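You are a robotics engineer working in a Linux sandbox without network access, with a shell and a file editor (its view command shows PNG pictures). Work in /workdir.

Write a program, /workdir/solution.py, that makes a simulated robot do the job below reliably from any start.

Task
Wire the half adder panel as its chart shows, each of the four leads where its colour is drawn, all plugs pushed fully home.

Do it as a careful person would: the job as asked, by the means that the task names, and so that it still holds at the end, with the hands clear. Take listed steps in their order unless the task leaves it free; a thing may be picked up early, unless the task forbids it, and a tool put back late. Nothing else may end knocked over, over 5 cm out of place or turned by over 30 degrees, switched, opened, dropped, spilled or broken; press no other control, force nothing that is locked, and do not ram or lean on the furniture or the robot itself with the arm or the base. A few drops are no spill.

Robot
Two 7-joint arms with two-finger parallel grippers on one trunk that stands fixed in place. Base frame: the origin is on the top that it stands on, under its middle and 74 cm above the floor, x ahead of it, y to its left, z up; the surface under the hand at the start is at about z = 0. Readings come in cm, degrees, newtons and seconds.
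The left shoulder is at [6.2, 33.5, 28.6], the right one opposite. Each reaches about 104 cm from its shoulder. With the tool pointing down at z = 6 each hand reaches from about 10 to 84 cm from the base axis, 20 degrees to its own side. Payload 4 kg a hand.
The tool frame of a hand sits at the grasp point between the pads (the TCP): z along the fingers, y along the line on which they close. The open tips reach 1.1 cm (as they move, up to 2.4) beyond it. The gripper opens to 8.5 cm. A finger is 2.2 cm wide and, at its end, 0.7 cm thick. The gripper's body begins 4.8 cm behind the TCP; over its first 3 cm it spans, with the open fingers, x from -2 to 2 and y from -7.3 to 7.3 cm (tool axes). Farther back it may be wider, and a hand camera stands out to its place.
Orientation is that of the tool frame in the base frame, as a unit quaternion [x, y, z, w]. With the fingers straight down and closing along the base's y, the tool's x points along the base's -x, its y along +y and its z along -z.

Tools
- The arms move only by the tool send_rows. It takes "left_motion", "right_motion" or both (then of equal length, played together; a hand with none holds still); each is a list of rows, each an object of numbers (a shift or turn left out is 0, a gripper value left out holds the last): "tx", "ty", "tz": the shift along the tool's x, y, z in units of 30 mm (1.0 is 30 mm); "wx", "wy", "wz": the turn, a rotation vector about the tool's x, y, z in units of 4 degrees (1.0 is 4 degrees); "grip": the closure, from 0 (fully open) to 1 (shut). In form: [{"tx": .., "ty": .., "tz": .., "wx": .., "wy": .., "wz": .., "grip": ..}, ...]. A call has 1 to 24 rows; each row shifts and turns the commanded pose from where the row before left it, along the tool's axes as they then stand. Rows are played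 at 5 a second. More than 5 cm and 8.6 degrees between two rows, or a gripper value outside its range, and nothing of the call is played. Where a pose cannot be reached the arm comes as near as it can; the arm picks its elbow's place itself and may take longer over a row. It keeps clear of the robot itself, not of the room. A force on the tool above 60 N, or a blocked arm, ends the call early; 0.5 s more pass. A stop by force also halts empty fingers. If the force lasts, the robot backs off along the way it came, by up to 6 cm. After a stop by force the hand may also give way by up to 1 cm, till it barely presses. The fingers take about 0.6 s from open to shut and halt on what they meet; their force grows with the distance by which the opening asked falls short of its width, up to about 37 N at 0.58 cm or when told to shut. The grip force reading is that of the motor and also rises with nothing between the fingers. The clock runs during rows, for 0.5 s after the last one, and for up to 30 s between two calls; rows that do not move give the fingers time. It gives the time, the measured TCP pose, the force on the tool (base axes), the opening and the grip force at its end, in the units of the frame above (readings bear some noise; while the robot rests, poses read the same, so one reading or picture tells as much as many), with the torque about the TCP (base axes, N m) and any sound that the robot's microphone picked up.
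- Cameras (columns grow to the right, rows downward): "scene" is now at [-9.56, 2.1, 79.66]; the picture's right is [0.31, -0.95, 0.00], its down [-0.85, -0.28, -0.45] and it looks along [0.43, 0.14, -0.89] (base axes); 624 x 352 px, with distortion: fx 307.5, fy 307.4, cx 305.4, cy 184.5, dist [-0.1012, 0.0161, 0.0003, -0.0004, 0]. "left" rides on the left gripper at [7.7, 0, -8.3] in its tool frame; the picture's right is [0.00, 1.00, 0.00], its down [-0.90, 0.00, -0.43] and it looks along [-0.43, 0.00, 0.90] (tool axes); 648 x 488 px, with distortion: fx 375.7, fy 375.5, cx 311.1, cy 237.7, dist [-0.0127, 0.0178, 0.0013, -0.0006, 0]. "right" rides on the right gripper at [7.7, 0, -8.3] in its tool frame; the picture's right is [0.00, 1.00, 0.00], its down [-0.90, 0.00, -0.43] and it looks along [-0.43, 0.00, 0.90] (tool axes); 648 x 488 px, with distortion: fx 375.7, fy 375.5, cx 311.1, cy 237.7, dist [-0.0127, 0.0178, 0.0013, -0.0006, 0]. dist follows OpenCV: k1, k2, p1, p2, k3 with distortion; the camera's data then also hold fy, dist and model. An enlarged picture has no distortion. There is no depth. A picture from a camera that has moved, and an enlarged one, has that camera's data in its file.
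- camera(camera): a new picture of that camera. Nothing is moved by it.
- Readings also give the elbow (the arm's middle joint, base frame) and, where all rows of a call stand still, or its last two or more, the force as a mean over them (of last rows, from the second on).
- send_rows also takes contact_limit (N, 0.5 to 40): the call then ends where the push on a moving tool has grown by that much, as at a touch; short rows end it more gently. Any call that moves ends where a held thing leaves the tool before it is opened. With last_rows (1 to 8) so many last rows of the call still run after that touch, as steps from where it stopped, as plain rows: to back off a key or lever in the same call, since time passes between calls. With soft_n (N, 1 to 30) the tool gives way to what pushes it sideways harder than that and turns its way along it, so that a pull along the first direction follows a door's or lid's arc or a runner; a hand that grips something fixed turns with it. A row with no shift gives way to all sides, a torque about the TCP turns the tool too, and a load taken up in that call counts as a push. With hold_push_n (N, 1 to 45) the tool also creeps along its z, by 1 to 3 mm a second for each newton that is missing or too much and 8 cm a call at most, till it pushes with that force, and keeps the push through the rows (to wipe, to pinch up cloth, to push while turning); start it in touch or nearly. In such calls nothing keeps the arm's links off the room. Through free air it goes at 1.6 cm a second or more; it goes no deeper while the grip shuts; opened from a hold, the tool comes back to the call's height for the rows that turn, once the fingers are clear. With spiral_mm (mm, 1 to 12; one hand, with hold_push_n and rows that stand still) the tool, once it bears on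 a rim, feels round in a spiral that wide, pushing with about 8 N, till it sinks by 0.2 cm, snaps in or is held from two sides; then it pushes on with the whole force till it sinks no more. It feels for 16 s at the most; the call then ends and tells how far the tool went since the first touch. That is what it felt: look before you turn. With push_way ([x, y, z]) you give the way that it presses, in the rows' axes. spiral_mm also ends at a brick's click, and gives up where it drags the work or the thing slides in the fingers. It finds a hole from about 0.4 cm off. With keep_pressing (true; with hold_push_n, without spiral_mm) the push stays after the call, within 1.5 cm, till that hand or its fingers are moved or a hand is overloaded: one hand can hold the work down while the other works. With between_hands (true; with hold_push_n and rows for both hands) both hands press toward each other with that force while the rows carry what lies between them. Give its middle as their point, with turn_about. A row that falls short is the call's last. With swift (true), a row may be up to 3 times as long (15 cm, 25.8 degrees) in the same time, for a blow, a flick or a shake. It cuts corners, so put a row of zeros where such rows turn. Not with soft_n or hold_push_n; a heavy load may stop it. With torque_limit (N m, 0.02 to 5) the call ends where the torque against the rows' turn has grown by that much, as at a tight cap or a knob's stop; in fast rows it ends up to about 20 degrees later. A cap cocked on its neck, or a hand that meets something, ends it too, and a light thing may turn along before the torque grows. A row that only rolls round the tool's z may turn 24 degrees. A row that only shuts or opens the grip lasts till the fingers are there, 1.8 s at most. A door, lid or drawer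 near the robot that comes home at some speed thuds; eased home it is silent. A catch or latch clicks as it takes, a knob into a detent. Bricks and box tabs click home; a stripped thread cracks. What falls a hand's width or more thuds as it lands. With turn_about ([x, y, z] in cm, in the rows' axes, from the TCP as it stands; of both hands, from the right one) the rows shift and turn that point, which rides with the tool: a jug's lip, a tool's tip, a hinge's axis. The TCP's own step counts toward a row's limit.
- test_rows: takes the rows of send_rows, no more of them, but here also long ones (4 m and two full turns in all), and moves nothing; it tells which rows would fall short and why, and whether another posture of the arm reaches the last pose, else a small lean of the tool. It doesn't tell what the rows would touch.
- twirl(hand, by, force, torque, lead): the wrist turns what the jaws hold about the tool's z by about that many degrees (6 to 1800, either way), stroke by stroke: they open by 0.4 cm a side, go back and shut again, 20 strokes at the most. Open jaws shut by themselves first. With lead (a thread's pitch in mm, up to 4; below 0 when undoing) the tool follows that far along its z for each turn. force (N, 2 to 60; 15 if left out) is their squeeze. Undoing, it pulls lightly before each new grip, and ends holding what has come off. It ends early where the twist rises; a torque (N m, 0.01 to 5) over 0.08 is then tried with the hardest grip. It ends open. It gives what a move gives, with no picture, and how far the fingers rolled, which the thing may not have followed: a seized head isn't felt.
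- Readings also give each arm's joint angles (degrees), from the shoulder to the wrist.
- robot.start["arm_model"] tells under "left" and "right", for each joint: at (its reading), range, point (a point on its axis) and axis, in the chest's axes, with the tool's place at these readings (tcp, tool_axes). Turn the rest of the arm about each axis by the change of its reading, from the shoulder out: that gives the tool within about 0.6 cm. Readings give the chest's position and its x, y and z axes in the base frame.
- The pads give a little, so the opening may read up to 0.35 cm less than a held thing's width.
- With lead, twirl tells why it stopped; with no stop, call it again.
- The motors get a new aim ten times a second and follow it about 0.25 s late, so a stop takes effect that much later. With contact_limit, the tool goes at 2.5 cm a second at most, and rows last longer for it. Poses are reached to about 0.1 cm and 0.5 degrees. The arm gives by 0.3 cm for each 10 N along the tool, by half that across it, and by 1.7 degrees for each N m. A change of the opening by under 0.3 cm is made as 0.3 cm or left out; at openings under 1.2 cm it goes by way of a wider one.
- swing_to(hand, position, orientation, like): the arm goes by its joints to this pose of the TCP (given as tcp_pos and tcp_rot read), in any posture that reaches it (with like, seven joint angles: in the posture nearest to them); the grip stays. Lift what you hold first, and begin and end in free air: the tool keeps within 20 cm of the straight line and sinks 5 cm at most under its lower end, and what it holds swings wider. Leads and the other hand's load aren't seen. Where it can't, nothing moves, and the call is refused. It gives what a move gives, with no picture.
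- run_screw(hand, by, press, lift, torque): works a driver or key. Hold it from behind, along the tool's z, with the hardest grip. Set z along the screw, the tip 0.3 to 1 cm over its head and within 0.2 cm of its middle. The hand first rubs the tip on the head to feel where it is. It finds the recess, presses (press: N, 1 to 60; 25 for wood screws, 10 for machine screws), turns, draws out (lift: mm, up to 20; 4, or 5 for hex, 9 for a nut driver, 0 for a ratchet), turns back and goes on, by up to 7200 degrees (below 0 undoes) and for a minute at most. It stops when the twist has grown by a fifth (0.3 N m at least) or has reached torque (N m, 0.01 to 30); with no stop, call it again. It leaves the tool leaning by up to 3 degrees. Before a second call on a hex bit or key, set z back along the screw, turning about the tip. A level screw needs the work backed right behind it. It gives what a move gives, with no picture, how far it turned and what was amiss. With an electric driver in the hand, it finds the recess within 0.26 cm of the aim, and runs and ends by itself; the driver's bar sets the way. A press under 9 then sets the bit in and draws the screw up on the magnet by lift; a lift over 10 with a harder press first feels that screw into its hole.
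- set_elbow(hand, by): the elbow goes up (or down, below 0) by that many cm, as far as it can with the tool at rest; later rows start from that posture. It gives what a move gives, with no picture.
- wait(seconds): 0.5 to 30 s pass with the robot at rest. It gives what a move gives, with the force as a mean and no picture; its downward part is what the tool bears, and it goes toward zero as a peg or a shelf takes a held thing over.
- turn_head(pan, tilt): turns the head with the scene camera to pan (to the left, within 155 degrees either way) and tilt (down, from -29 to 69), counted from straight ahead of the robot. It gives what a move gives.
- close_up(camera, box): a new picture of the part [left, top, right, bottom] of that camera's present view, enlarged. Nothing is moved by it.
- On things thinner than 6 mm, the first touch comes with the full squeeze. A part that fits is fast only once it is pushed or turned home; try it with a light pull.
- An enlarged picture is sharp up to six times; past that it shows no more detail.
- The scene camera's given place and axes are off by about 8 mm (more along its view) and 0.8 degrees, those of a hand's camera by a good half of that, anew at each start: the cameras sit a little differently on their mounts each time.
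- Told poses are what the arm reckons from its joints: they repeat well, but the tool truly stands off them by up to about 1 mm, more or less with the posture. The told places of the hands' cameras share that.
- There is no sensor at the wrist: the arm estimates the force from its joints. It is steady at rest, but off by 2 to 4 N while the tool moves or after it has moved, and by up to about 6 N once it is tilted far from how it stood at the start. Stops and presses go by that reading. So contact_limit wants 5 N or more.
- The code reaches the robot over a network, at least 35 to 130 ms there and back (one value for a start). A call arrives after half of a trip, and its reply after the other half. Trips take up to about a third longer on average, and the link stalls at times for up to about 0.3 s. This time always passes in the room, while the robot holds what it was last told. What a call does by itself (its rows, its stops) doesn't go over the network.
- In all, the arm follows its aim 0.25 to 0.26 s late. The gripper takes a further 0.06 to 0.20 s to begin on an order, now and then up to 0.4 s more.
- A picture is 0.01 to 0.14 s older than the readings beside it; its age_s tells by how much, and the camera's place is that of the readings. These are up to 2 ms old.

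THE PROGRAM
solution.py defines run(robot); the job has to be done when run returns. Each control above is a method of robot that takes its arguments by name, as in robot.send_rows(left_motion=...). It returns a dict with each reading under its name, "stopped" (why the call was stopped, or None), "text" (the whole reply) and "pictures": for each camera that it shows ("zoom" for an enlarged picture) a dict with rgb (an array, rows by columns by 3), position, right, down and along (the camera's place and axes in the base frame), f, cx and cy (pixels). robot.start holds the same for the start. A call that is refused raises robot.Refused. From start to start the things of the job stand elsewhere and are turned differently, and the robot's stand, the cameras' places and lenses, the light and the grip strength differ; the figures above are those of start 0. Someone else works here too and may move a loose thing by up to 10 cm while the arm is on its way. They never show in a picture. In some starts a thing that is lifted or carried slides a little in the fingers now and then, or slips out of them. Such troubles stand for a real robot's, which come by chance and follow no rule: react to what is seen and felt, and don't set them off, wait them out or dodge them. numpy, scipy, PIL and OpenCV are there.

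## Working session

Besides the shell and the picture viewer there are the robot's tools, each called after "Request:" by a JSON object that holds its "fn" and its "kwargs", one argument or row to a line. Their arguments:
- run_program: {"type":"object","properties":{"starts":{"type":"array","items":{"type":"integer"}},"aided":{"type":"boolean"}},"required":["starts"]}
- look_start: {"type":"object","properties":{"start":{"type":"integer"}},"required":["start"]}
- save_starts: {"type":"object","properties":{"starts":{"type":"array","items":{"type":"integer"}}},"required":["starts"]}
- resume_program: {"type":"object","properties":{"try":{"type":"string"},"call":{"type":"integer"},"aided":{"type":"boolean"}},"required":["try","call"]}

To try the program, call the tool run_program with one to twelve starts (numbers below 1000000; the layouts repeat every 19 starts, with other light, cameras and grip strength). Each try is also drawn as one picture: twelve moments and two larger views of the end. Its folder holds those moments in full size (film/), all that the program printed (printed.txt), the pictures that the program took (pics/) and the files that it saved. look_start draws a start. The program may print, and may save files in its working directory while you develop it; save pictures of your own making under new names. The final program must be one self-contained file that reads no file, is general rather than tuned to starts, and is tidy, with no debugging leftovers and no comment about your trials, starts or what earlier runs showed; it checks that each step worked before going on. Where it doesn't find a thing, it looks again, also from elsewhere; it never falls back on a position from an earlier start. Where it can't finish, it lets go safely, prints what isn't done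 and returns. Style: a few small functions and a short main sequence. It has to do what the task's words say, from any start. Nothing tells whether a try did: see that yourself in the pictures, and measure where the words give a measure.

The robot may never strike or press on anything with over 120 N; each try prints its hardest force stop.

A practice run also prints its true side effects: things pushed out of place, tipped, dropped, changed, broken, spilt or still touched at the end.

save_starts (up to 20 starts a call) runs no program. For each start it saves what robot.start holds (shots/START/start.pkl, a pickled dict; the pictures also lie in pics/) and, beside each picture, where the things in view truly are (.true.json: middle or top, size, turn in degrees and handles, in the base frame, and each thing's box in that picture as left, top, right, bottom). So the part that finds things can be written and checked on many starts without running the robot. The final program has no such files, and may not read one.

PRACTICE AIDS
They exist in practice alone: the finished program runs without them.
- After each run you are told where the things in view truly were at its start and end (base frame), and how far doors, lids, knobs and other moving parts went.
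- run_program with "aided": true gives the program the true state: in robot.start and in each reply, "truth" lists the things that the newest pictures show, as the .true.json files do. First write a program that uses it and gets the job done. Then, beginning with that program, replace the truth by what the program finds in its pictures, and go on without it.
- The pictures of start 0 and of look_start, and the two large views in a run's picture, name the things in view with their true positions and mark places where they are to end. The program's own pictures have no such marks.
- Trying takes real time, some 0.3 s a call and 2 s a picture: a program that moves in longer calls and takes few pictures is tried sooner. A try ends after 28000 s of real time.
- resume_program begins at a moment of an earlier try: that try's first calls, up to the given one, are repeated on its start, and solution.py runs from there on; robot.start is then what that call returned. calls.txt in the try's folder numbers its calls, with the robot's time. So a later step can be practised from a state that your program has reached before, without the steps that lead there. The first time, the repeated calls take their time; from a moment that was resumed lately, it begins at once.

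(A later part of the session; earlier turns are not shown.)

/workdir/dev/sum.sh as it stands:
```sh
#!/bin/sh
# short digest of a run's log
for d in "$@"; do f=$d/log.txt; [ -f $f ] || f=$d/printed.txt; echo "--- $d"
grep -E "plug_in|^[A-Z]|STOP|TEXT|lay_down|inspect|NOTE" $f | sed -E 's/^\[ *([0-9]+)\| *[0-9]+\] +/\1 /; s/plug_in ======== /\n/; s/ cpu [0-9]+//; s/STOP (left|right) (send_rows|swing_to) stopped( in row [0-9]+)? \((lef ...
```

Request:
{"fn": "run_program", "kwargs": {
  "starts": [1,3,4,5,7,8,9,10,11,12,14,16],
  "aided": true
}}

```text
start 1: the program ran to its end; ended at 1484 s after 934 calls; force stops 0; side effects: none; picture: runs/019_start1/film.png
truly, at the start (base frame, cm): red patch lead middle [28.5, -3.7, 0.3]; red banana plug middle [17.6, -3.6, 0.6], turned -80.0 degrees; red banana plug middle [18.3, -7.5, 0.6], turned -80.0 degrees; yellow patch lead middle [27.1, 22.8, 0.3]; yellow banana plug middle [17.1, 21.9, 0.6], turned -84.0 degrees; yellow banana plug middle [17.5, 18.0, 0.6], turned -84.0 degrees; blue patch lead middle [24.7, 27.3, 0.3]; blue banana plug middle [15.7, 30.2, 0.6], turned -120.0 degrees; blue banana plug middle [13.7, 26.8, 0.6], turned -120.0 degrees; green patch lead middle [40.6, -18.8, 0.3]; green banana plug middle [29.9, -16.7, 0.6], turned -90.0 degrees; green banana plug middle [29.8, -20.7, 0.6], turned -90.0 degrees; half adder chart middle [56.5, 15.4, 13.3], turned -95.0 degrees; iron core middle [43.5, -29.0, 3.5], turned -85.0 degrees; blue coil middle [27.0, -30.4, 2.3], turned -95.0 degrees; thumb nut middle [35.5, -33.0, 0.8], turned 90.0 degrees
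truly, at the end (base frame, cm): red patch lead middle [39.2, 14.4, 6.5]; red banana plug middle [37.9, 17.2, 4.5], turned 31.0 degrees; red banana plug middle [37.9, 8.8, 4.5], turned -118.0 degrees; yellow patch lead middle [30.4, 17.1, 6.1]; yellow banana plug middle [34.7, 17.2, 4.5], turned -90.0 degrees; yellow banana plug middle [30.3, 8.8, 4.5], turned -82.0 degrees; blue patch lead middle [36.2, 14.5, 7.3]; blue banana plug middle [34.7, 8.8, 4.5], turned -104.0 degrees; blue banana plug middle [30.3, 17.2, 4.5], turned 54.0 degrees; green patch lead middle [32.4, 11.6, 8.8]; green banana plug middle [27.1, 8.8, 4.5], turned -104.0 degrees; green banana plug middle [27.1, 17.2, 4.5], turned -15.0 degrees
solution.py:1475: RuntimeWarning: All-NaN slice encountered
  log(' rises', 'v%03d' % DEV['n'], '\n', R[:, 0].reshape(-1, 8), '\n  lev', np.nanmedian([levelled(x) for x in R[:, 0].reshape(-1, 8)], 0).round(3), '\n  true', R[-8:, 1]); log('NOTE undone', r, 'true', np.round(R[-8:, 1], 1))
A upper: the fingers did not close on a plug in the socket
A upper: the fingers did not close on the plug alone
All eight plugs are home.

start 3: the program ran to its end; ended at 826 s after 511 calls; force stops 0; side effects: none; picture: runs/019_start3/film.png
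truly, at the start (base frame, cm): red patch lead middle [26.5, 2.2, 2.8]; red banana plug middle [16.2, 2.7, 0.6], turned -79.0 degrees; red banana plug middle [17.0, -1.2, 0.6], turned -79.0 degrees; yellow patch lead middle [26.5, 23.8, 0.4]; yellow banana plug middle [16.3, 25.1, 0.6], turned -98.0 degrees; yellow banana plug middle [15.8, 21.2, 0.6], turned -98.0 degrees; blue patch lead middle [25.4, 27.8, 0.3]; blue banana plug middle [16.5, 34.0, 0.6], turned -114.0 degrees; blue banana plug middle [14.8, 30.4, 0.6], turned -114.0 degrees; green patch lead middle [35.2, -5.4, 0.3]; green banana plug middle [24.6, -7.9, 0.6], turned -66.0 degrees; green banana plug middle [26.2, -11.6, 0.6], turned -66.0 degrees; half adder chart middle [58.5, 16.1, 13.3], turned -80.0 degrees; iron core middle [43.5, -29.0, 3.5], turned -85.0 degrees; thumb nut middle [35.5, -33.0, 0.8], turned 90.0 degrees; blue coil middle [27.0, -30.4, 2.3], turned -95.0 degrees
truly, at the end (base frame, cm): red patch lead middle [35.2, 9.6, 8.0]; red banana plug middle [37.9, 8.8, 4.5], turned -150.0 degrees; red banana plug middle [37.9, 17.2, 4.5], turned -45.0 degrees; yellow patch lead middle [30.8, 17.5, 7.1]; yellow banana plug middle [34.7, 17.2, 4.5], turned -89.0 degrees; yellow banana plug middle [30.3, 8.8, 4.5], turned -60.0 degrees; blue patch lead middle [37.9, 15.7, 10.5]; blue banana plug middle [30.3, 17.2, 4.5], turned -90.0 degrees; blue banana plug middle [34.7, 8.8, 4.5], turned -104.0 degrees; green patch lead middle [31.9, 13.8, 10.7]; green banana plug middle [27.1, 8.8, 4.5], turned -104.0 degrees; green banana plug middle [27.1, 17.2, 4.5], turned -45.0 degrees
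All eight plugs are home.

start 4: the program ran to its end; ended at 1233 s after 750 calls; force stops 0; side effects: none; picture: runs/019_start4/film.png
truly, at the start (base frame, cm): red patch lead middle [27.4, -2.3, 0.3]; red banana plug middle [16.7, 0.3, 0.6], turned -90.0 degrees; red banana plug middle [16.7, -3.7, 0.6], turned -90.0 degrees; yellow patch lead middle [24.5, 24.0, 0.3]; yellow banana plug middle [13.8, 24.8, 0.6], turned -89.0 degrees; yellow banana plug middle [13.9, 20.8, 0.6], turned -89.0 degrees; blue patch lead middle [31.9, 30.5, 0.3]; blue banana plug middle [21.1, 31.9, 0.6], turned -87.0 degrees; blue banana plug middle [21.3, 27.9, 0.6], turned -87.0 degrees; green patch lead middle [42.2, -12.6, 0.3]; green banana plug middle [31.6, -15.5, 0.6], turned -60.0 degrees; green banana plug middle [33.6, -18.9, 0.6], turned -60.0 degrees; half adder chart middle [55.8, 12.8, 13.3], turned -89.0 degrees; iron core middle [43.5, -29.0, 3.5], turned -85.0 degrees; thumb nut middle [35.5, -33.0, 0.8], turned 90.0 degrees; blue coil middle [27.0, -30.4, 2.3], turned -95.0 degrees
truly, at the end (base frame, cm): red patch lead middle [36.8, 10.3, 6.5]; red banana plug middle [37.9, 17.2, 4.5], turned 90.0 degrees; red banana plug middle [37.9, 8.8, 4.5], turned -120.0 degrees; yellow patch lead middle [33.7, 13.5, 6.2]; yellow banana plug middle [34.7, 17.2, 4.5], turned -89.0 degrees; yellow banana plug middle [30.3, 8.8, 4.5], turned -60.0 degrees; blue patch lead middle [27.4, 11.5, 7.7]; blue banana plug middle [30.3, 17.2, 4.5], turned -167.0 degrees; blue banana plug middle [34.7, 8.8, 4.5], turned -14.0 degrees; green patch lead middle [32.0, 13.2, 5.1]; green banana plug middle [27.1, 8.8, 4.5], turned -15.0 degrees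; green banana plug middle [27.1, 17.2, 4.5], turned 4.0 degrees
AND upper: the yellow plug is not where it was seen
AND upper: the yellow plug is not where it was seen
AND upper: the yellow plug is not where it was seen
solution.py:1475: RuntimeWarning: All-NaN slice encountered
  log(' rises', 'v%03d' % DEV['n'], '\n', R[:, 0].reshape(-1, 8), '\n  lev', np.nanmedian([levelled(x) for x in R[:, 0].reshape(-1, 8)], 0).round(3), '\n  true', R[-8:, 1]); log('NOTE undone', r, 'true', np.round(R[-8:, 1], 1))
B upper: the fingers did not close on a plug in the socket
All eight plugs are home.

start 5: the program ran to its end; ended at 947 s after 580 calls; force stops 0; side effects: none; picture: runs/019_start5/film.png
truly, at the start (base frame, cm): red patch lead middle [42.8, -5.3, 0.3]; red banana plug middle [32.3, -2.5, 0.6], turned -95.0 degrees; red banana plug middle [32.0, -6.5, 0.6], turned -95.0 degrees; yellow patch lead middle [30.0, 25.9, 0.3]; yellow banana plug middle [19.3, 28.2, 0.6], turned -92.0 degrees; yellow banana plug middle [19.2, 24.2, 0.6], turned -92.0 degrees; blue patch lead middle [30.3, 34.1, 0.3]; blue banana plug middle [20.2, 38.1, 0.6], turned -101.0 degrees; blue banana plug middle [19.4, 34.1, 0.6], turned -101.0 degrees; green patch lead middle [24.5, -8.1, 0.3]; green banana plug middle [14.2, -4.4, 0.6], turned -97.0 degrees; green banana plug middle [13.7, -8.3, 0.6], turned -97.0 degrees; iron core middle [43.5, -29.0, 3.5], turned -85.0 degrees; half adder chart middle [62.5, 17.9, 13.3], turned -90.0 degrees; blue coil middle [27.0, -30.4, 2.3], turned -95.0 degrees; thumb nut middle [35.5, -33.0, 0.8], turned 90.0 degrees
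truly, at the end (base frame, cm): red patch lead middle [40.4, 14.2, 5.1]; red banana plug middle [37.9, 17.2, 4.5], turned -90.0 degrees; red banana plug middle [37.9, 8.8, 4.5], turned -120.0 degrees; yellow patch lead middle [31.8, 16.7, 6.3]; yellow banana plug middle [34.7, 17.2, 4.5], turned -89.0 degrees; yellow banana plug middle [30.3, 8.8, 4.5], turned 75.0 degrees; blue patch lead middle [38.0, 15.6, 10.4]; blue banana plug middle [30.3, 17.2, 4.5], turned -90.0 degrees; blue banana plug middle [34.7, 8.8, 4.5], turned -105.0 degrees; green patch lead middle [32.4, 12.6, 11.0]; green banana plug middle [27.1, 8.8, 4.5], turned -104.0 degrees; green banana plug middle [27.1, 17.2, 4.5], turned -45.0 degrees
All eight plugs are home.

start 7: the program ran to its end; ended at 2139 s after 1393 calls; force stops 0; side effects: none; picture: runs/019_start7/film.png
truly, at the start (base frame, cm): red patch lead middle [44.0, -8.0, 0.3]; red banana plug middle [33.5, -4.9, 0.6], turned -96.0 degrees; red banana plug middle [33.1, -8.9, 0.6], turned -96.0 degrees; yellow patch lead middle [23.3, 25.7, 0.3]; yellow banana plug middle [13.0, 22.3, 0.6], turned -61.0 degrees; yellow banana plug middle [14.9, 18.8, 0.6], turned -61.0 degrees; blue patch lead middle [33.1, 31.4, 0.3]; blue banana plug middle [25.7, 39.4, 0.6], turned -127.0 degrees; blue banana plug middle [23.3, 36.2, 0.6], turned -127.0 degrees; green patch lead middle [24.7, -9.7, 0.3]; green banana plug middle [14.6, -5.6, 0.6], turned -102.0 degrees; green banana plug middle [13.8, -9.5, 0.6], turned -102.0 degrees; half adder chart middle [62.4, 9.6, 13.3], turned -89.0 degrees; iron core middle [43.5, -29.0, 3.5], turned -85.0 degrees; blue coil middle [27.0, -30.4, 2.3], turned -95.0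 degrees; thumb nut middle [35.5, -33.0, 0.8], turned 90.0 degrees
truly, at the end (base frame, cm): red patch lead middle [34.9, 11.9, 7.8]; red banana plug middle [37.9, 8.8, 4.5], turned -151.0 degrees; red banana plug middle [37.9, 17.2, 4.5], turned 32.0 degrees; yellow patch lead middle [31.8, 14.5, 5.5]; yellow banana plug middle [30.3, 8.8, 4.5], turned -29.0 degrees; yellow banana plug middle [34.7, 17.2, 4.5], turned 120.0 degrees; blue patch lead middle [28.3, 12.6, 5.3]; blue banana plug middle [34.7, 8.8, 4.5], turned -13.0 degrees; blue banana plug middle [30.3, 17.2, 4.5], turned 106.0 degrees; green patch lead middle [28.7, 11.7, 6.3]; green banana plug middle [27.1, 8.8, 4.5], turned -106.0 degrees; green banana plug middle [27.1, 17.2, 4.5], turned 136.0 degrees
A upper: the plug does not go home
A upper: the red plug is not where it was seen
A upper: the fingers did not get round the plug
A upper: the red plug is not where it was seen
AND lower: the plug does not go home
solution.py:1475: RuntimeWarning: All-NaN slice encountered
  log(' rises', 'v%03d' % DEV['n'], '\n', R[:, 0].reshape(-1, 8), '\n  lev', np.nanmedian([levelled(x) for x in R[:, 0].reshape(-1, 8)], 0).round(3), '\n  true', R[-8:, 1]); log('NOTE undone', r, 'true', np.round(R[-8:, 1], 1))
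A upper: the red plug is not where it was seen
A upper: the red plug is not where it was seen
B lower: the fingers did not close on a plug in the socket
All eight plugs are home.

start 8: the program ran to its end; ended at 1219 s after 714 calls; force stops 0; side effects: none; picture: runs/019_start8/film.png
truly, at the start (base frame, cm): red patch lead middle [18.6, -8.5, 0.3]; red banana plug middle [9.0, -3.4, 0.6], turned -108.0 degrees; red banana plug middle [7.7, -7.2, 0.6], turned -108.0 degrees; yellow patch lead middle [37.3, 24.5, 0.3]; yellow banana plug middle [28.6, 30.2, 0.6], turned -121.0 degrees; yellow banana plug middle [26.5, 26.7, 0.6], turned -121.0 degrees; blue patch lead middle [35.7, 34.4, 0.3]; blue banana plug middle [26.3, 39.9, 0.6], turned -110.0 degrees; blue banana plug middle [24.9, 36.1, 0.6], turned -110.0 degrees; green patch lead middle [30.5, -20.0, 0.3]; green banana plug middle [22.1, -13.8, 0.6], turned -123.0 degrees; green banana plug middle [19.9, -17.1, 0.6], turned -123.0 degrees; half adder chart middle [52.5, 0.4, 13.3], turned -89.0 degrees; iron core middle [33.5, -29.0, 3.5], turned -85.0 degrees; thumb nut middle [25.5, -33.0, 0.8], turned 90.0 degrees
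truly, at the end (base frame, cm): red patch lead middle [31.3, 14.3, 4.8]; red banana plug middle [27.9, 17.2, 4.5], turned -89.0 degrees; red banana plug middle [27.9, 8.8, 4.5], turned -104.0 degrees; yellow patch lead middle [22.5, 10.1, 6.6]; yellow banana plug middle [24.7, 17.2, 4.5], turned -90.0 degrees; yellow banana plug middle [20.3, 8.8, 4.5], turned 40.0 degrees; blue patch lead middle [24.6, 18.2, 9.6]; blue banana plug middle [20.3, 17.2, 4.5], turned -15.0 degrees; blue banana plug middle [24.7, 8.8, 4.5], turned -15.0 degrees; green patch lead middle [19.6, 12.5, 7.5]; green banana plug middle [17.1, 8.8, 4.5], turned 0.0 degrees; green banana plug middle [17.1, 17.2, 4.5], turned -91.0 degrees
All eight plugs are home.

start 9: the program ran to its end; ended at 1641 s after 983 calls; force stops 0; side effects: none; picture: runs/019_start9/film.png
truly, at the start (base frame, cm): red patch lead middle [29.6, -6.0, 0.3]; red banana plug middle [19.1, -3.2, 0.6], turned -94.0 degrees; red banana plug middle [18.8, -7.2, 0.6], turned -94.0 degrees; yellow patch lead middle [23.1, 21.4, 0.3]; yellow banana plug middle [15.2, 19.1, 0.6], turned -97.0 degrees; yellow banana plug middle [14.7, 15.2, 0.6], turned -97.0 degrees; blue patch lead middle [27.8, 28.6, 0.3]; blue banana plug middle [19.4, 34.3, 0.6], turned -126.0 degrees; blue banana plug middle [17.0, 31.1, 0.6], turned -126.0 degrees; green patch lead middle [50.1, -12.9, 0.3]; green banana plug middle [39.2, -12.3, 0.6], turned -83.0 degrees; green banana plug middle [39.7, -16.3, 0.6], turned -83.0 degrees; half adder chart middle [60.7, 14.4, 13.3], turned -84.0 degrees; iron core middle [43.5, -29.0, 3.5], turned -85.0 degrees; blue coil middle [27.0, -30.4, 2.3], turned -95.0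 degrees; thumb nut middle [35.5, -33.0, 0.8], turned 90.0 degrees
truly, at the end (base frame, cm): red patch lead middle [36.1, 10.0, 7.7]; red banana plug middle [37.9, 17.2, 4.5], turned -132.0 degrees; red banana plug middle [37.9, 8.8, 4.5], turned -140.0 degrees; yellow patch lead middle [29.5, 10.8, 6.0]; yellow banana plug middle [30.3, 8.8, 4.5], turned 151.0 degrees; yellow banana plug middle [34.7, 17.2, 4.5], turned 61.0 degrees; blue patch lead middle [28.1, 10.5, 6.0]; blue banana plug middle [34.7, 8.8, 4.5], turned -27.0 degrees; blue banana plug middle [30.3, 17.2, 4.5], turned 112.0 degrees; green patch lead middle [33.2, 11.1, 8.0]; green banana plug middle [27.1, 17.2, 4.5], turned -134.0 degrees; green banana plug middle [27.1, 8.8, 4.5], turned -106.0 degrees
A upper: the red plug is not where it was seen
A upper: the red plug is not where it was seen
A upper: the red plug is not where it was seen
A upper: the red plug is not where it was seen
solution.py:1475: RuntimeWarning: All-NaN slice encountered
  log(' rises', 'v%03d' % DEV['n'], '\n', R[:, 0].reshape(-1, 8), '\n  lev', np.nanmedian([levelled(x) for x in R[:, 0].reshape(-1, 8)], 0).round(3), '\n  true', R[-8:, 1]); log('NOTE undone', r, 'true', np.round(R[-8:, 1], 1))
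A upper: the plug does not go home
All eight plugs are home.

start 10: the program ran to its end; ended at 1371 s after 913 calls; force stops 0; side effects: none; picture: runs/019_start10/film.png
truly, at the start (base frame, cm): red patch lead middle [30.2, -3.0, 0.3]; red banana plug middle [19.3, -2.4, 0.6], turned -80.0 degrees; red banana plug middle [20.0, -6.3, 0.6], turned -80.0 degrees; yellow patch lead middle [30.8, 26.7, 0.3]; yellow banana plug middle [20.1, 28.6, 0.6], turned -89.0 degrees; yellow banana plug middle [20.1, 24.6, 0.6], turned -89.0 degrees; blue patch lead middle [40.3, 29.7, 0.4]; blue banana plug middle [29.5, 31.9, 0.6], turned -88.0 degrees; blue banana plug middle [29.6, 26.8, 0.6], turned -87.0 degrees; green patch lead middle [26.8, -11.0, 0.3]; green banana plug middle [16.0, -9.7, 0.6], turned -86.0 degrees; green banana plug middle [16.2, -13.7, 0.6], turned -86.0 degrees; half adder chart middle [59.2, 3.3, 13.3], turned -88.0 degrees; iron core middle [43.5, -29.0, 3.5], turned -85.0 degrees; thumb nut middle [35.5, -33.0, 0.8], turned 90.0 degrees; blue coil middle [27.0, -30.4, 2.3], turned -95.0 degrees
truly, at the end (base frame, cm): red patch lead middle [34.5, 13.6, 6.3]; red banana plug middle [37.9, 17.2, 4.5], turned -13.0 degrees; red banana plug middle [37.9, 8.8, 4.5], turned -151.0 degrees; yellow patch lead middle [33.0, 16.5, 7.8]; yellow banana plug middle [34.7, 17.2, 4.5], turned -89.0 degrees; yellow banana plug middle [30.3, 8.8, 4.5], turned 32.0 degrees; blue patch lead middle [37.3, 16.4, 7.0]; blue banana plug middle [34.7, 8.8, 4.5], turned -44.0 degrees; blue banana plug middle [30.3, 17.2, 4.5], turned 90.0 degrees; green patch lead middle [32.5, 13.7, 9.5]; green banana plug middle [27.1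, 8.8, 4.5], turned -104.0 degrees; green banana plug middle [27.1, 17.2, 4.5], turned -44.0 degrees
A lower: the plug does not go home
All eight plugs are home.

start 11: the program ran to its end; ended at 874 s after 562 calls; force stops 0; side effects: none; picture: runs/019_start11/film.png
truly, at the start (base frame, cm): red patch lead middle [25.4, -0.3, 0.3]; red banana plug middle [15.4, 3.3, 0.6], turned -68.0 degrees; red banana plug middle [16.9, -0.4, 0.6], turned -68.0 degrees; yellow patch lead middle [30.4, 24.5, 0.3]; yellow banana plug middle [21.1, 28.7, 0.6], turned -117.0 degrees; yellow banana plug middle [19.3, 25.1, 0.6], turned -117.0 degrees; blue patch lead middle [33.0, 33.9, 0.3]; blue banana plug middle [23.2, 38.6, 0.6], turned -105.0 degrees; blue banana plug middle [22.2, 34.7, 0.6], turned -105.0 degrees; green patch lead middle [42.3, -13.4, 0.3]; green banana plug middle [32.0, -16.0, 0.6], turned -59.0 degrees; green banana plug middle [34.1, -19.4, 0.6], turned -59.0 degrees; half adder chart middle [57.9, 9.9, 13.3], turned -92.0 degrees; iron core middle [43.5, -29.0, 3.5], turned -85.0 degrees; blue coil middle [27.0, -30.4, 2.3], turned -95.0 degrees; thumb nut middle [35.5, -33.0, 0.8], turned 90.0 degrees
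truly, at the end (base frame, cm): red patch lead middle [32.5, 12.3, 7.1]; red banana plug middle [37.9, 8.8, 4.5], turned -151.0 degrees; red banana plug middle [37.9, 17.2, 4.5], turned -136.0 degrees; yellow patch lead middle [31.9, 17.2, 7.0]; yellow banana plug middle [30.3, 8.8, 4.5], turned -150.0 degrees; yellow banana plug middle [34.7, 17.2, 4.5], turned -89.0 degrees; blue patch lead middle [38.0, 15.7, 10.3]; blue banana plug middle [30.3, 17.2, 4.5], turned -89.0 degrees; blue banana plug middle [34.7, 8.8, 4.5], turned -105.0 degrees; green patch lead middle [31.8, 14.6, 9.3]; green banana plug middle [27.1, 8.8, 4.5], turned -14.0 degrees; green banana plug middle [27.1, 17.2, 4.5], turned 0.0 degrees
All eight plugs are home.

start 12: the program ran to its end; ended at 2328 s after 1516 calls; force stops 0; side effects: none; picture: runs/019_start12/film.png
truly, at the start (base frame, cm): red patch lead middle [32.1, -9.5, 0.3]; red banana plug middle [23.6, -2.7, 0.6], turned -118.0 degrees; red banana plug middle [21.7, -6.2, 0.6], turned -118.0 degrees; yellow patch lead middle [45.7, 29.4, 0.3]; yellow banana plug middle [34.9, 28.8, 0.6], turned -76.0 degrees; yellow banana plug middle [35.7, 24.9, 0.6], turned -76.0 degrees; blue patch lead middle [22.1, 22.5, 0.3]; blue banana plug middle [13.0, 23.5, 0.6], turned -112.0 degrees; blue banana plug middle [11.5, 19.8, 0.6], turned -112.0 degrees; green patch lead middle [41.7, -21.7, 0.3]; green banana plug middle [32.7, -16.7, 0.6], turned -120.0 degrees; green banana plug middle [30.7, -20.2, 0.6], turned -120.0 degrees; half adder chart middle [61.7, 14.5, 13.3], turned -91.0 degrees; iron core middle [43.5, -29.0, 3.5], turned -85.0 degrees; blue coil middle [27.0, -30.4, 2.3], turned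 -95.0 degrees; thumb nut middle [35.5, -33.0, 0.8], turned 90.0 degrees
truly, at the end (base frame, cm): red patch lead middle [41.3, 15.3, 5.4]; red banana plug middle [37.9, 17.2, 4.5], turned -134.0 degrees; red banana plug middle [37.9, 8.8, 4.5], turned -102.0 degrees; yellow patch lead middle [29.3, 13.8, 6.5]; yellow banana plug middle [34.7, 17.2, 4.5], turned -12.0 degrees; yellow banana plug middle [30.3, 8.8, 4.5], turned -120.0 degrees; blue patch lead middle [30.8, 12.1, 5.2]; blue banana plug middle [30.3, 17.2, 4.5], turned 31.0 degrees; blue banana plug middle [34.7, 8.8, 4.5], turned -29.0 degrees; green patch lead middle [22.9, 15.1, 4.7]; green banana plug middle [27.1, 8.8, 4.5], turned -13.0 degrees; green banana plug middle [27.1, 17.2, 4.6], turned 50.0 degrees
A upper: the red plug is not where it was seen
AND upper: the yellow plug is not where it was seen
A upper: the fingers did not close on a plug in the socket
AND upper: the plug does not go home
AND upper: the plug does not go home
AND upper: the plug does not go home
All eight plugs are home.

start 14: the program ran to its end; ended at 1338 s after 843 calls; force stops 0; side effects: none; picture: runs/019_start14/film.png
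truly, at the start (base frame, cm): red patch lead middle [25.7, -2.4, 0.3]; red banana plug middle [17.4, 5.0, 0.6], turned -110.0 degrees; red banana plug middle [16.0, 1.3, 0.6], turned -110.0 degrees; yellow patch lead middle [29.8, 29.9, 0.3]; yellow banana plug middle [18.9, 29.3, 0.6], turned -76.0 degrees; yellow banana plug middle [19.9, 25.4, 0.6], turned -76.0 degrees; blue patch lead middle [36.9, 37.6, 0.3]; blue banana plug middle [26.0, 38.8, 0.6], turned -86.0 degrees; blue banana plug middle [26.3, 34.8, 0.6], turned -86.0 degrees; green patch lead middle [33.0, -13.4, 0.3]; green banana plug middle [23.2, -8.7, 0.6], turned -105.0 degrees; green banana plug middle [22.1, -12.5, 0.6], turned -105.0 degrees; half adder chart middle [59.8, 12.3, 13.3], turned -92.0 degrees; iron core middle [43.5, -29.0, 3.5], turned -85.0 degrees; thumb nut middle [35.5, -33.0, 0.8], turned 90.0 degrees; blue coil middle [27.0, -30.4, 2.3], turned -95.0 degrees
truly, at the end (base frame, cm): red patch lead middle [34.4, 10.6, 6.3]; red banana plug middle [37.9, 17.2, 4.5], turned 149.0 degrees; red banana plug middle [37.9, 8.8, 4.5], turned -121.0 degrees; yellow patch lead middle [28.5, 15.8, 6.4]; yellow banana plug middle [30.3, 8.8, 4.5], turned -44.0 degrees; yellow banana plug middle [34.7, 17.2, 4.5], turned 0.0 degrees; blue patch lead middle [29.5, 15.0, 6.6]; blue banana plug middle [34.7, 8.8, 4.5], turned -30.0 degrees; blue banana plug middle [30.3, 17.2, 4.5], turned 45.0 degrees; green patch lead middle [28.8, 10.0, 6.9]; green banana plug middle [27.1, 8.8, 4.5], turned -15.0 degrees; green banana plug middle [27.1, 17.2, 4.5], turned 1.0 degrees
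A upper: the red plug is not where it was seen
XOR lower: the plug does not go home
All eight plugs are home.

start 16: the program ran to its end; ended at 959 s after 555 calls; force stops 0; side effects: none; picture: runs/019_start16/film.png
truly, at the start (base frame, cm): red patch lead middle [27.7, -11.2, 0.3]; red banana plug middle [19.1, -4.6, 0.6], turned -116.0 degrees; red banana plug middle [17.3, -7.9, 0.6], turned -118.0 degrees; yellow patch lead middle [32.7, 29.4, 0.3]; yellow banana plug middle [22.0, 27.7, 0.6], turned -71.0 degrees; yellow banana plug middle [23.3, 23.9, 0.6], turned -71.0 degrees; blue patch lead middle [24.9, 34.9, 0.3]; blue banana plug middle [14.1, 36.0, 0.6], turned -85.0 degrees; blue banana plug middle [14.4, 32.0, 0.6], turned -85.0 degrees; green patch lead middle [23.2, -2.1, 0.3]; green banana plug middle [13.0, 1.9, 0.6], turned -101.0 degrees; green banana plug middle [12.3, -2.0, 0.6], turned -100.0 degrees; half adder chart middle [55.0, 11.8, 13.3], turned -91.0 degrees; iron core middle [43.5, -29.0, 3.5], turned -85.0 degrees; blue coil middle [27.0, -30.4, 2.3], turned -95.0 degrees; thumb nut middle [35.5, -33.0, 0.8], turned 90.0 degrees
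truly, at the end (base frame, cm): red patch lead middle [43.2, 13.6, 9.4]; red banana plug middle [37.9, 17.2, 4.5], turned 158.0 degrees; red banana plug middle [37.9, 8.8, 4.5], turned -105.0 degrees; yellow patch lead middle [28.3, 16.5, 6.0]; yellow banana plug middle [34.7, 17.2, 4.5], turned -30.0 degrees; yellow banana plug middle [30.3, 8.8, 4.5], turned -45.0 degrees; blue patch lead middle [32.2, 17.2, 6.0]; blue banana plug middle [30.3, 17.2, 4.5], turned -29.0 degrees; blue banana plug middle [34.7, 8.8, 4.5], turned -30.0 degrees; green patch lead middle [25.9, 11.3, 5.4]; green banana plug middle [27.1, 17.2, 4.5], turned 180.0 degrees; green banana plug middle [27.1, 8.8, 4.5], turned -15.0 degrees
All eight plugs are home.
```

```bash
cd /workdir; cp -r src src_v5; dev/sum.sh runs/019_start1 runs/019_start3 runs/019_start4 runs/019_start5 runs/019_start7 runs/019_start8
```

```text
--- runs/019_start1

red 4|154 rise 0.41 (0.4)|160 snap|176 rise -0.01 (0.0)|
red 0|229 lay_down |300 ref|337 rise nan (0.4)|
yellow 1|441 snap|456 rise -0.03 (0.0)|
blue 5|537 rise 0.46 (0.5)|543 snap|558 rise -0.02 (0.0)|
blue 2|632 snap|644 rise -0.02 (0.0)|
yellow 6|700 lay_down |815 snap|829 rise -0.04 (0.0)|
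green 7|877 hoist|916 snap|928 rise -0.01 (0.0)|
green 3|985 ref|990 ref|1025 rise 0.41 (0.4)|1037 snap|1049 rise -0.04 (0.0)|1053 inspect|1062 undone [4, 0] true [nan 0.  0.  0.  0.1 0.  0.  0. ]|
red 4|1062 take_seated 4|1094 rise -0.01 (0.0)|
red 0|1099 take_seated 0|A upper: the fingers did not close on a plug in the socket|
red 0|A upper: the fingers did not close on the plug alone|
red 0|1265 lay_down |1276 STOP the held thing left the tool|1276 thud|1359 snap|1372 rise -0.00 (0.0)|1377 inspect|1383 undone [4] true [0.  0.  0.1 0.  0.2 0.  0.  0. ]|
red 4|1383 take_seated 4|1417 rise -0.01 (0.0)|1421 inspect|1427 undone [2] true [0.  0.  0.1 0.  0.  0.  0.  0. ]|
blue 2|1427 take_seated 2|1464 rise 0.07 (0.0)|1468 inspect|1474 undone [] true [0. 0. 0. 0. 0. 0. 0. 0.]|All eight plugs are home.|
--- runs/019_start3

red 4|146 snap|160 rise -0.02 (0.0)|
red 0|236 snap|254 rise -0.03 (0.0)|
yellow 1|345 snap|361 rise -0.02 (0.0)|
blue 5|434 snap|447 rise -0.01 (0.0)|
blue 2|520 snap|534 rise -0.04 (0.0)|
yellow 6|606 snap|619 rise -0.02 (0.0)|
green 7|698 snap|712 rise -0.01 (0.0)|
green 3|785 snap|801 rise -0.04 (0.0)|806 inspect|815 undone [] true [0. 0. 0. 0. 0. 0. 0. 0.]|All eight plugs are home.|
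--- runs/019_start4

red 4|139 snap|154 rise -0.01 (0.0)|
red 0|205 lay_down |292 snap|308 rise -0.03 (0.0)|
yellow 1|385 snap|398 rise 0.15 (0.1)|420 rise 0.03 (0.0)|
blue 5|513 snap|522 rise 0.06 (0.0)|
blue 2|595 snap|607 rise -0.03 (0.0)|612 pop|
yellow 6|625 thud|AND upper: the yellow plug is not where it was seen|
yellow 6|AND upper: the yellow plug is not where it was seen|
yellow 6|AND upper: the yellow plug is not where it was seen|
yellow 6|814 sweep 1.30|824 sweep 1.30|859 rise 0.29 (0.3)|864 snap|878 rise 0.03 (0.0)|
green 7|967 snap|979 rise -0.00 (0.0)|
green 3|1057 snap|1069 rise -0.01 (0.0)|1074 inspect|1079 undone [2] true [ 0.  0. nan  0.  0.  0.  0.  0.]|
blue 2|1079 take_seated 2|B upper: the fingers did not close on a plug in the socket|
blue 2|1158 sweep 0.80|1168 sweep 1.00|1191 snap|1199 rise 0.09 (0.0)|1212 rise 0.06 (0.0)|1217 inspect|1222 undone [] true [0. 0. 0. 0. 0. 0. 0. 0.]|All eight plugs are home.|
--- runs/019_start5

red 4|118 hoist|173 rise 0.65 (0.7)|185 snap|198 rise -0.03 (0.0)|
red 0|276 snap|293 rise -0.00 (0.0)|
yellow 1|375 snap|392 rise -0.03 (0.0)|
blue 5|466 snap|480 rise -0.03 (0.0)|
blue 2|556 snap|568 rise -0.01 (0.0)|
yellow 6|625 lay_down |732 snap|743 rise 0.01 (0.0)|
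green 7|818 snap|831 rise -0.04 (0.0)|
green 3|906 snap|923 rise -0.01 (0.0)|927 inspect|937 undone [] true [0. 0. 0. 0. 0. 0. 0. 0.]|All eight plugs are home.|
--- runs/019_start7

red 4|140 snap|154 rise 0.01 (0.0)|
red 0|231 snap|241 rise 0.39 (0.3)|264 rise 0.38 (0.2)|267 draw_out|269 pop|300 snap|307 rise 0.10 (0.0)|330 rise 0.14 (0.0)|355 rise 0.13 (0.0)|357 draw_out|359 pop|A upper: the plug does not go home|361 lay_down |361 ref|367 ref|369 ref|370 ref|370 ref|370 ref|372 ref|372 ref|383 STOP touch|
red 0|A upper: the red plug is not where it was seen|
red 0|506 STOP touch|A upper: the fingers did not get round the plug|
red 0|A upper: the red plug is not where it was seen|
yellow 1|624 snap|636 rise 0.04 (0.0)|
blue 5|710 snap|720 rise 0.04 (0.0)|
blue 2|802 rise 0.22 (0.2)|809 snap|816 rise 0.23 (0.2)|819 draw_out|821 pop|831 sweep 1.00|850 snap|862 rise -0.00 (0.0)|
yellow 6|950 snap|959 rise 0.02 (0.0)|
green 7|1029 snap|1037 rise 0.27 (0.2)|1053 rise 0.24 (0.2)|1055 draw_out|1057 pop|1078 snap|1086 rise 0.24 (0.2)|1101 rise 0.23 (0.2)|1103 draw_out|1105 pop|AND lower: the plug does not go home|1108 lay_down |
green 7|1209 sweep 1.00|1219 sweep 0.70|1238 snap|1249 rise 0.05 (0.0)|
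green 3|1307 lay_down |1404 STOP touch|1428 rise nan (nan)|1435 inspect|1442 undone [0, 3] true [nan 0.  0.  nan 0.1 0.  0.  0. ]|
red 0|A upper: the red plug is not where it was seen|
red 0|A upper: the red plug is not where it was seen|
red 0|1563 take_seated 4|1582 draw_out|1584 pop|1586 hoist|1621 snap|1632 rise -0.01 (0.0)|1731 rise 0.18 (0.2)|1737 snap|1753 rise 0.02 (0.0)|
green 3|1758 take_seated 3|B lower: the fingers did not close on a plug in the socket|
green 3|1834 lay_down |1972 rise 0.58 (0.6)|1980 snap|1995 rise 0.08 (0.1)|2000 inspect|2009 undone [3] true [0.  0.  0.  0.1 0.  0.  0.  0. ]|
green 3|2009 take_seated 3|2046 rise 0.17 (0.0)|2069 rise 0.08 (0.0)|2074 inspect|2081 undone [2] true [0. 0. 0. 0. 0. 0. 0. 0.]|
blue 2|2081 take_seated 2|2119 rise nan (0.0)|2123 inspect|2129 undone [] true [0. 0. 0. 0. 0. 0. 0. 0.]|All eight plugs are home.|
--- runs/019_start8

red 4|120 hoist|160 snap|174 rise -0.03 (0.0)|
red 0|250 snap|266 rise 0.01 (0.0)|
yellow 1|364 snap|376 rise -0.02 (0.0)|
blue 5|468 hoist|514 snap|523 rise -0.01 (0.0)|
blue 2|610 snap|618 rise 0.00 (0.0)|
yellow 6|674 lay_down |814 snap|821 rise 0.24 (0.2)|836 rise 0.01 (0.0)|
green 7|887 lay_down |954 ref|954 ref|954 ref|955 ref|955 ref|980 snap|990 rise -0.00 (0.0)|
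green 3|1072 STOP touch|1100 rise 0.58 (0.7)|1123 rise 0.53 (0.5)|1131 snap|1146 rise -0.04 (0.0)|1151 inspect|1161 undone [6] true [0. 0. 0. 0. 0. 0. 0. 0.]|
yellow 6|1161 take_seated 6|1194 rise -0.05 (0.0)|1199 inspect|1208 undone [] true [0. 0. 0. 0. 0. 0. 0. 0.]|All eight plugs are home.|
```

```bash
cd /workdir; dev/sum.sh runs/019_start9 runs/019_start10 runs/019_start11 runs/019_start12 runs/019_start14 runs/019_start16
```

```text
--- runs/019_start9

red 4|142 snap|155 rise 0.05 (0.0)|
red 0|A upper: the red plug is not where it was seen|
red 0|A upper: the red plug is not where it was seen|
red 0|A upper: the red plug is not where it was seen|
red 0|A upper: the red plug is not where it was seen|
yellow 1|370 ref|397 snap|405 rise 0.04 (0.0)|
blue 5|486 snap|498 rise -0.01 (0.0)|
blue 2|569 sweep 0.20|578 sweep 0.10|598 snap|607 rise 0.01 (0.0)|
yellow 6|697 snap|708 rise 0.02 (0.0)|
green 7|764 hoist|793 sweep 0.10|803 sweep 0.50|809 STOP touch|834 rise 0.64 (0.6)|840 snap|854 rise 0.10 (0.0)|872 rise 0.11 (0.0)|
green 3|953 snap|968 rise 0.04 (0.0)|972 inspect|981 undone [0] true [nan  0.  0.  0.  0.  0.  0.  0.]|
red 0|1010 take_seated 4|1037 draw_out|1039 pop|1042 hoist|1088 rise 0.26 (0.2)|1109 rise 0.24 (0.2)|1111 draw_out|1136 snap|1147 rise 0.24 (0.2)|1166 rise 0.30 (0.3)|1169 draw_out|1171 pop|A upper: the plug does not go home|1173 lay_down |
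red 0|1259 sweep 1.00|1280 snap|1296 rise -0.02 (0.0)|1300 inspect|1307 undone [4] true [ 0.  0.  0.  0. nan  0.  0.  0.]|
red 4|1335 take_seated 0|1360 draw_out|1362 pop|1365 hoist|1396 STOP touch|1403 STOP touch|1410 STOP touch|1421 snap|1436 rise -0.06 (0.0)|1488 lay_down |1610 snap|1620 rise -0.02 (0.0)|1624 inspect|1629 undone [] true [0. 0. 0. 0. 0. 0. 0. 0.]|All eight plugs are home.|
--- runs/019_start10

red 4|146 snap|160 rise 0.02 (0.0)|
red 0|183 take_seated 4|204 draw_out|206 pop|208 hoist|249 rise 0.51 (0.5)|255 snap|272 rise 0.02 (0.0)|344 snap|360 rise -0.02 (0.0)|
yellow 1|470 rise 0.31 (0.2)|480 snap|491 rise 0.28 (0.2)|493 draw_out|495 pop|509 sweep 0.20|519 sweep 0.20|534 STOP touch|557 snap|567 rise 0.33 (0.2)|590 rise 0.27 (0.2)|616 rise 0.31 (0.2)|618 draw_out|620 pop|A lower: the plug does not go home|622 lay_down |
yellow 1|704 sweep 0.40|714 sweep 0.60|734 snap|750 rise 0.07 (0.0)|
blue 5|807 hoist|832 ref|853 snap|866 rise -0.01 (0.0)|
blue 2|915 lay_down |931 STOP touch|1017 snap|1032 rise -0.00 (0.0)|
yellow 6|1076 lay_down |1089 STOP touch|1169 snap|1182 rise 0.03 (0.0)|
green 7|1256 snap|1268 rise -0.02 (0.0)|
green 3|1335 snap|1349 rise 0.01 (0.0)|1353 inspect|1362 undone [] true [0. 0. 0. 0. 0. 0. 0. 0.]|All eight plugs are home.|
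--- runs/019_start11

red 4|162 rise 0.70 (0.7)|169 snap|185 rise -0.01 (0.0)|
red 0|264 snap|277 rise 0.01 (0.0)|
yellow 1|369 snap|386 rise 0.00 (0.0)|
blue 5|484 snap|500 rise 0.01 (0.0)|
blue 2|565 STOP touch|578 snap|593 rise -0.01 (0.0)|
yellow 6|665 snap|681 rise 0.02 (0.0)|
green 7|760 snap|771 rise 0.02 (0.0)|
green 3|845 snap|852 rise 0.03 (0.0)|857 inspect|862 undone [] true [0. 0. 0. 0. 0. 0. 0. 0.]|All eight plugs are home.|
--- runs/019_start12

red 4|153 rise 0.68 (0.6)|175 rise 0.57 (0.5)|183 snap|200 rise 0.04 (0.0)|
red 0|223 take_seated 4|242 draw_out|244 pop|246 hoist|278 snap|292 rise 0.03 (0.0)|A upper: the red plug is not where it was seen|
red 0|391 STOP touch|397 STOP touch|403 STOP touch|409 STOP touch|439 rise 0.72 (0.6)|464 rise 0.65 (0.6)|489 rise 0.29 (0.2)|492 draw_out|515 STOP touch|521 STOP touch|528 STOP touch|570 rise nan (nan)|
yellow 1|668 snap|679 rise 0.05 (0.0)|
blue 5|775 snap|788 rise 0.02 (0.0)|
blue 2|864 snap|875 rise 0.02 (0.0)|
yellow 6|928 lay_down |AND upper: the yellow plug is not where it was seen|
yellow 6|1064 snap|1073 rise 0.10 (0.0)|1088 rise 0.08 (0.0)|
green 7|1138 lay_down |1230 snap|1240 rise 0.01 (0.0)|
green 3|1292 ref|1325 rise 0.29 (0.3)|1330 snap|1341 rise 0.08 (0.0)|1345 inspect|1351 undone [0, 6] true [-0.5  0.   0.   0.   0.   0.   0.   0. ]|
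red 0|1351 take_seated 0|A upper: the fingers did not close on a plug in the socket|
red 0|1417 lay_down |1515 snap|1526 rise 0.01 (0.0)|
yellow 6|1531 take_seated 6|1552 rise 0.31 (0.0)|1566 rise 0.38 (0.0)|1569 draw_out|1571 pop|1602 rise 0.25 (0.2)|1619 rise 0.24 (0.2)|1622 draw_out|1638 sweep 1.00|1647 sweep 0.30|1680 rise 0.25 (0.2)|1688 snap|1695 rise 0.28 (0.2)|1698 draw_out|1700 pop|AND upper: the plug does not go home|1703 lay_down |
yellow 6|1813 snap|1822 rise 0.33 (0.2)|1837 rise 0.30 (0.2)|1840 draw_out|1842 pop|1860 STOP touch|1880 rise 0.62 (0.6)|1901 rise 0.57 (0.6)|1919 rise 0.52 (0.5)|1921 draw_out|AND upper: the plug does not go home|1926 lay_down |
yellow 6|2030 sweep 1.40|2040 sweep 1.40|2069 rise 0.24 (0.2)|2087 rise 0.25 (0.2)|2090 draw_out|2111 STOP touch|2131 rise 0.23 (0.2)|2148 rise 0.25 (0.3)|2150 draw_out|AND upper: the plug does not go home|2155 lay_down |
yellow 6|2266 sweep 1.10|2276 sweep 0.70|2296 snap|2306 rise 0.05 (0.0)|2311 inspect|2316 undone [] true [0.  0.  0.  0.1 0.  0.  0.  0. ]|All eight plugs are home.|
--- runs/019_start14

red 4|154 snap|169 rise 0.01 (0.0)|
red 0|218 lay_down |A upper: the red plug is not where it was seen|
red 0|360 snap|375 rise -0.00 (0.0)|
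yellow 1|467 snap|480 rise 0.04 (0.0)|
blue 5|534 hoist|562 ref|601 rise 0.42 (0.4)|619 rise 0.35 (0.3)|626 snap|639 rise 0.25 (0.2)|642 draw_out|643 pop|655 sweep 0.40|666 sweep 0.80|682 STOP touch|704 rise 0.71 (0.7)|721 rise 0.59 (0.6)|740 rise 0.57 (0.5)|742 draw_out|XOR lower: the plug does not go home|747 lay_down |
blue 5|843 snap|856 rise 0.01 (0.0)|
blue 2|924 STOP touch|930 STOP touch|950 rise 0.25 (0.3)|967 rise 0.23 (0.2)|970 draw_out|988 STOP touch|994 STOP touch|1014 rise 0.41 (0.4)|1020 snap|1031 rise 0.04 (0.0)|
yellow 6|1106 sweep 0.30|1128 snap|1138 rise 0.06 (0.0)|
green 7|1215 snap|1227 rise -0.00 (0.0)|
green 3|1285 sweep 0.50|1306 snap|1315 rise -0.00 (0.0)|1319 inspect|1325 undone [] true [0. 0. 0. 0. 0. 0. 0. 0.]|All eight plugs are home.|
--- runs/019_start16

red 4|145 snap|159 rise -0.03 (0.0)|
red 0|210 lay_down |283 STOP touch|299 snap|310 rise -0.02 (0.0)|
yellow 1|391 hoist|433 snap|446 rise 0.03 (0.0)|
blue 5|524 hoist|524 ref|569 snap|581 rise -0.01 (0.0)|
blue 2|657 snap|667 rise -0.02 (0.0)|
yellow 6|742 snap|754 rise -0.04 (0.0)|
green 7|826 snap|838 rise -0.00 (0.0)|
green 3|902 ref|927 snap|937 rise 0.04 (0.0)|941 inspect|947 undone [] true [0. 0. 0. 0. 0. 0. 0. 0.]|All eight plugs are home.|
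```

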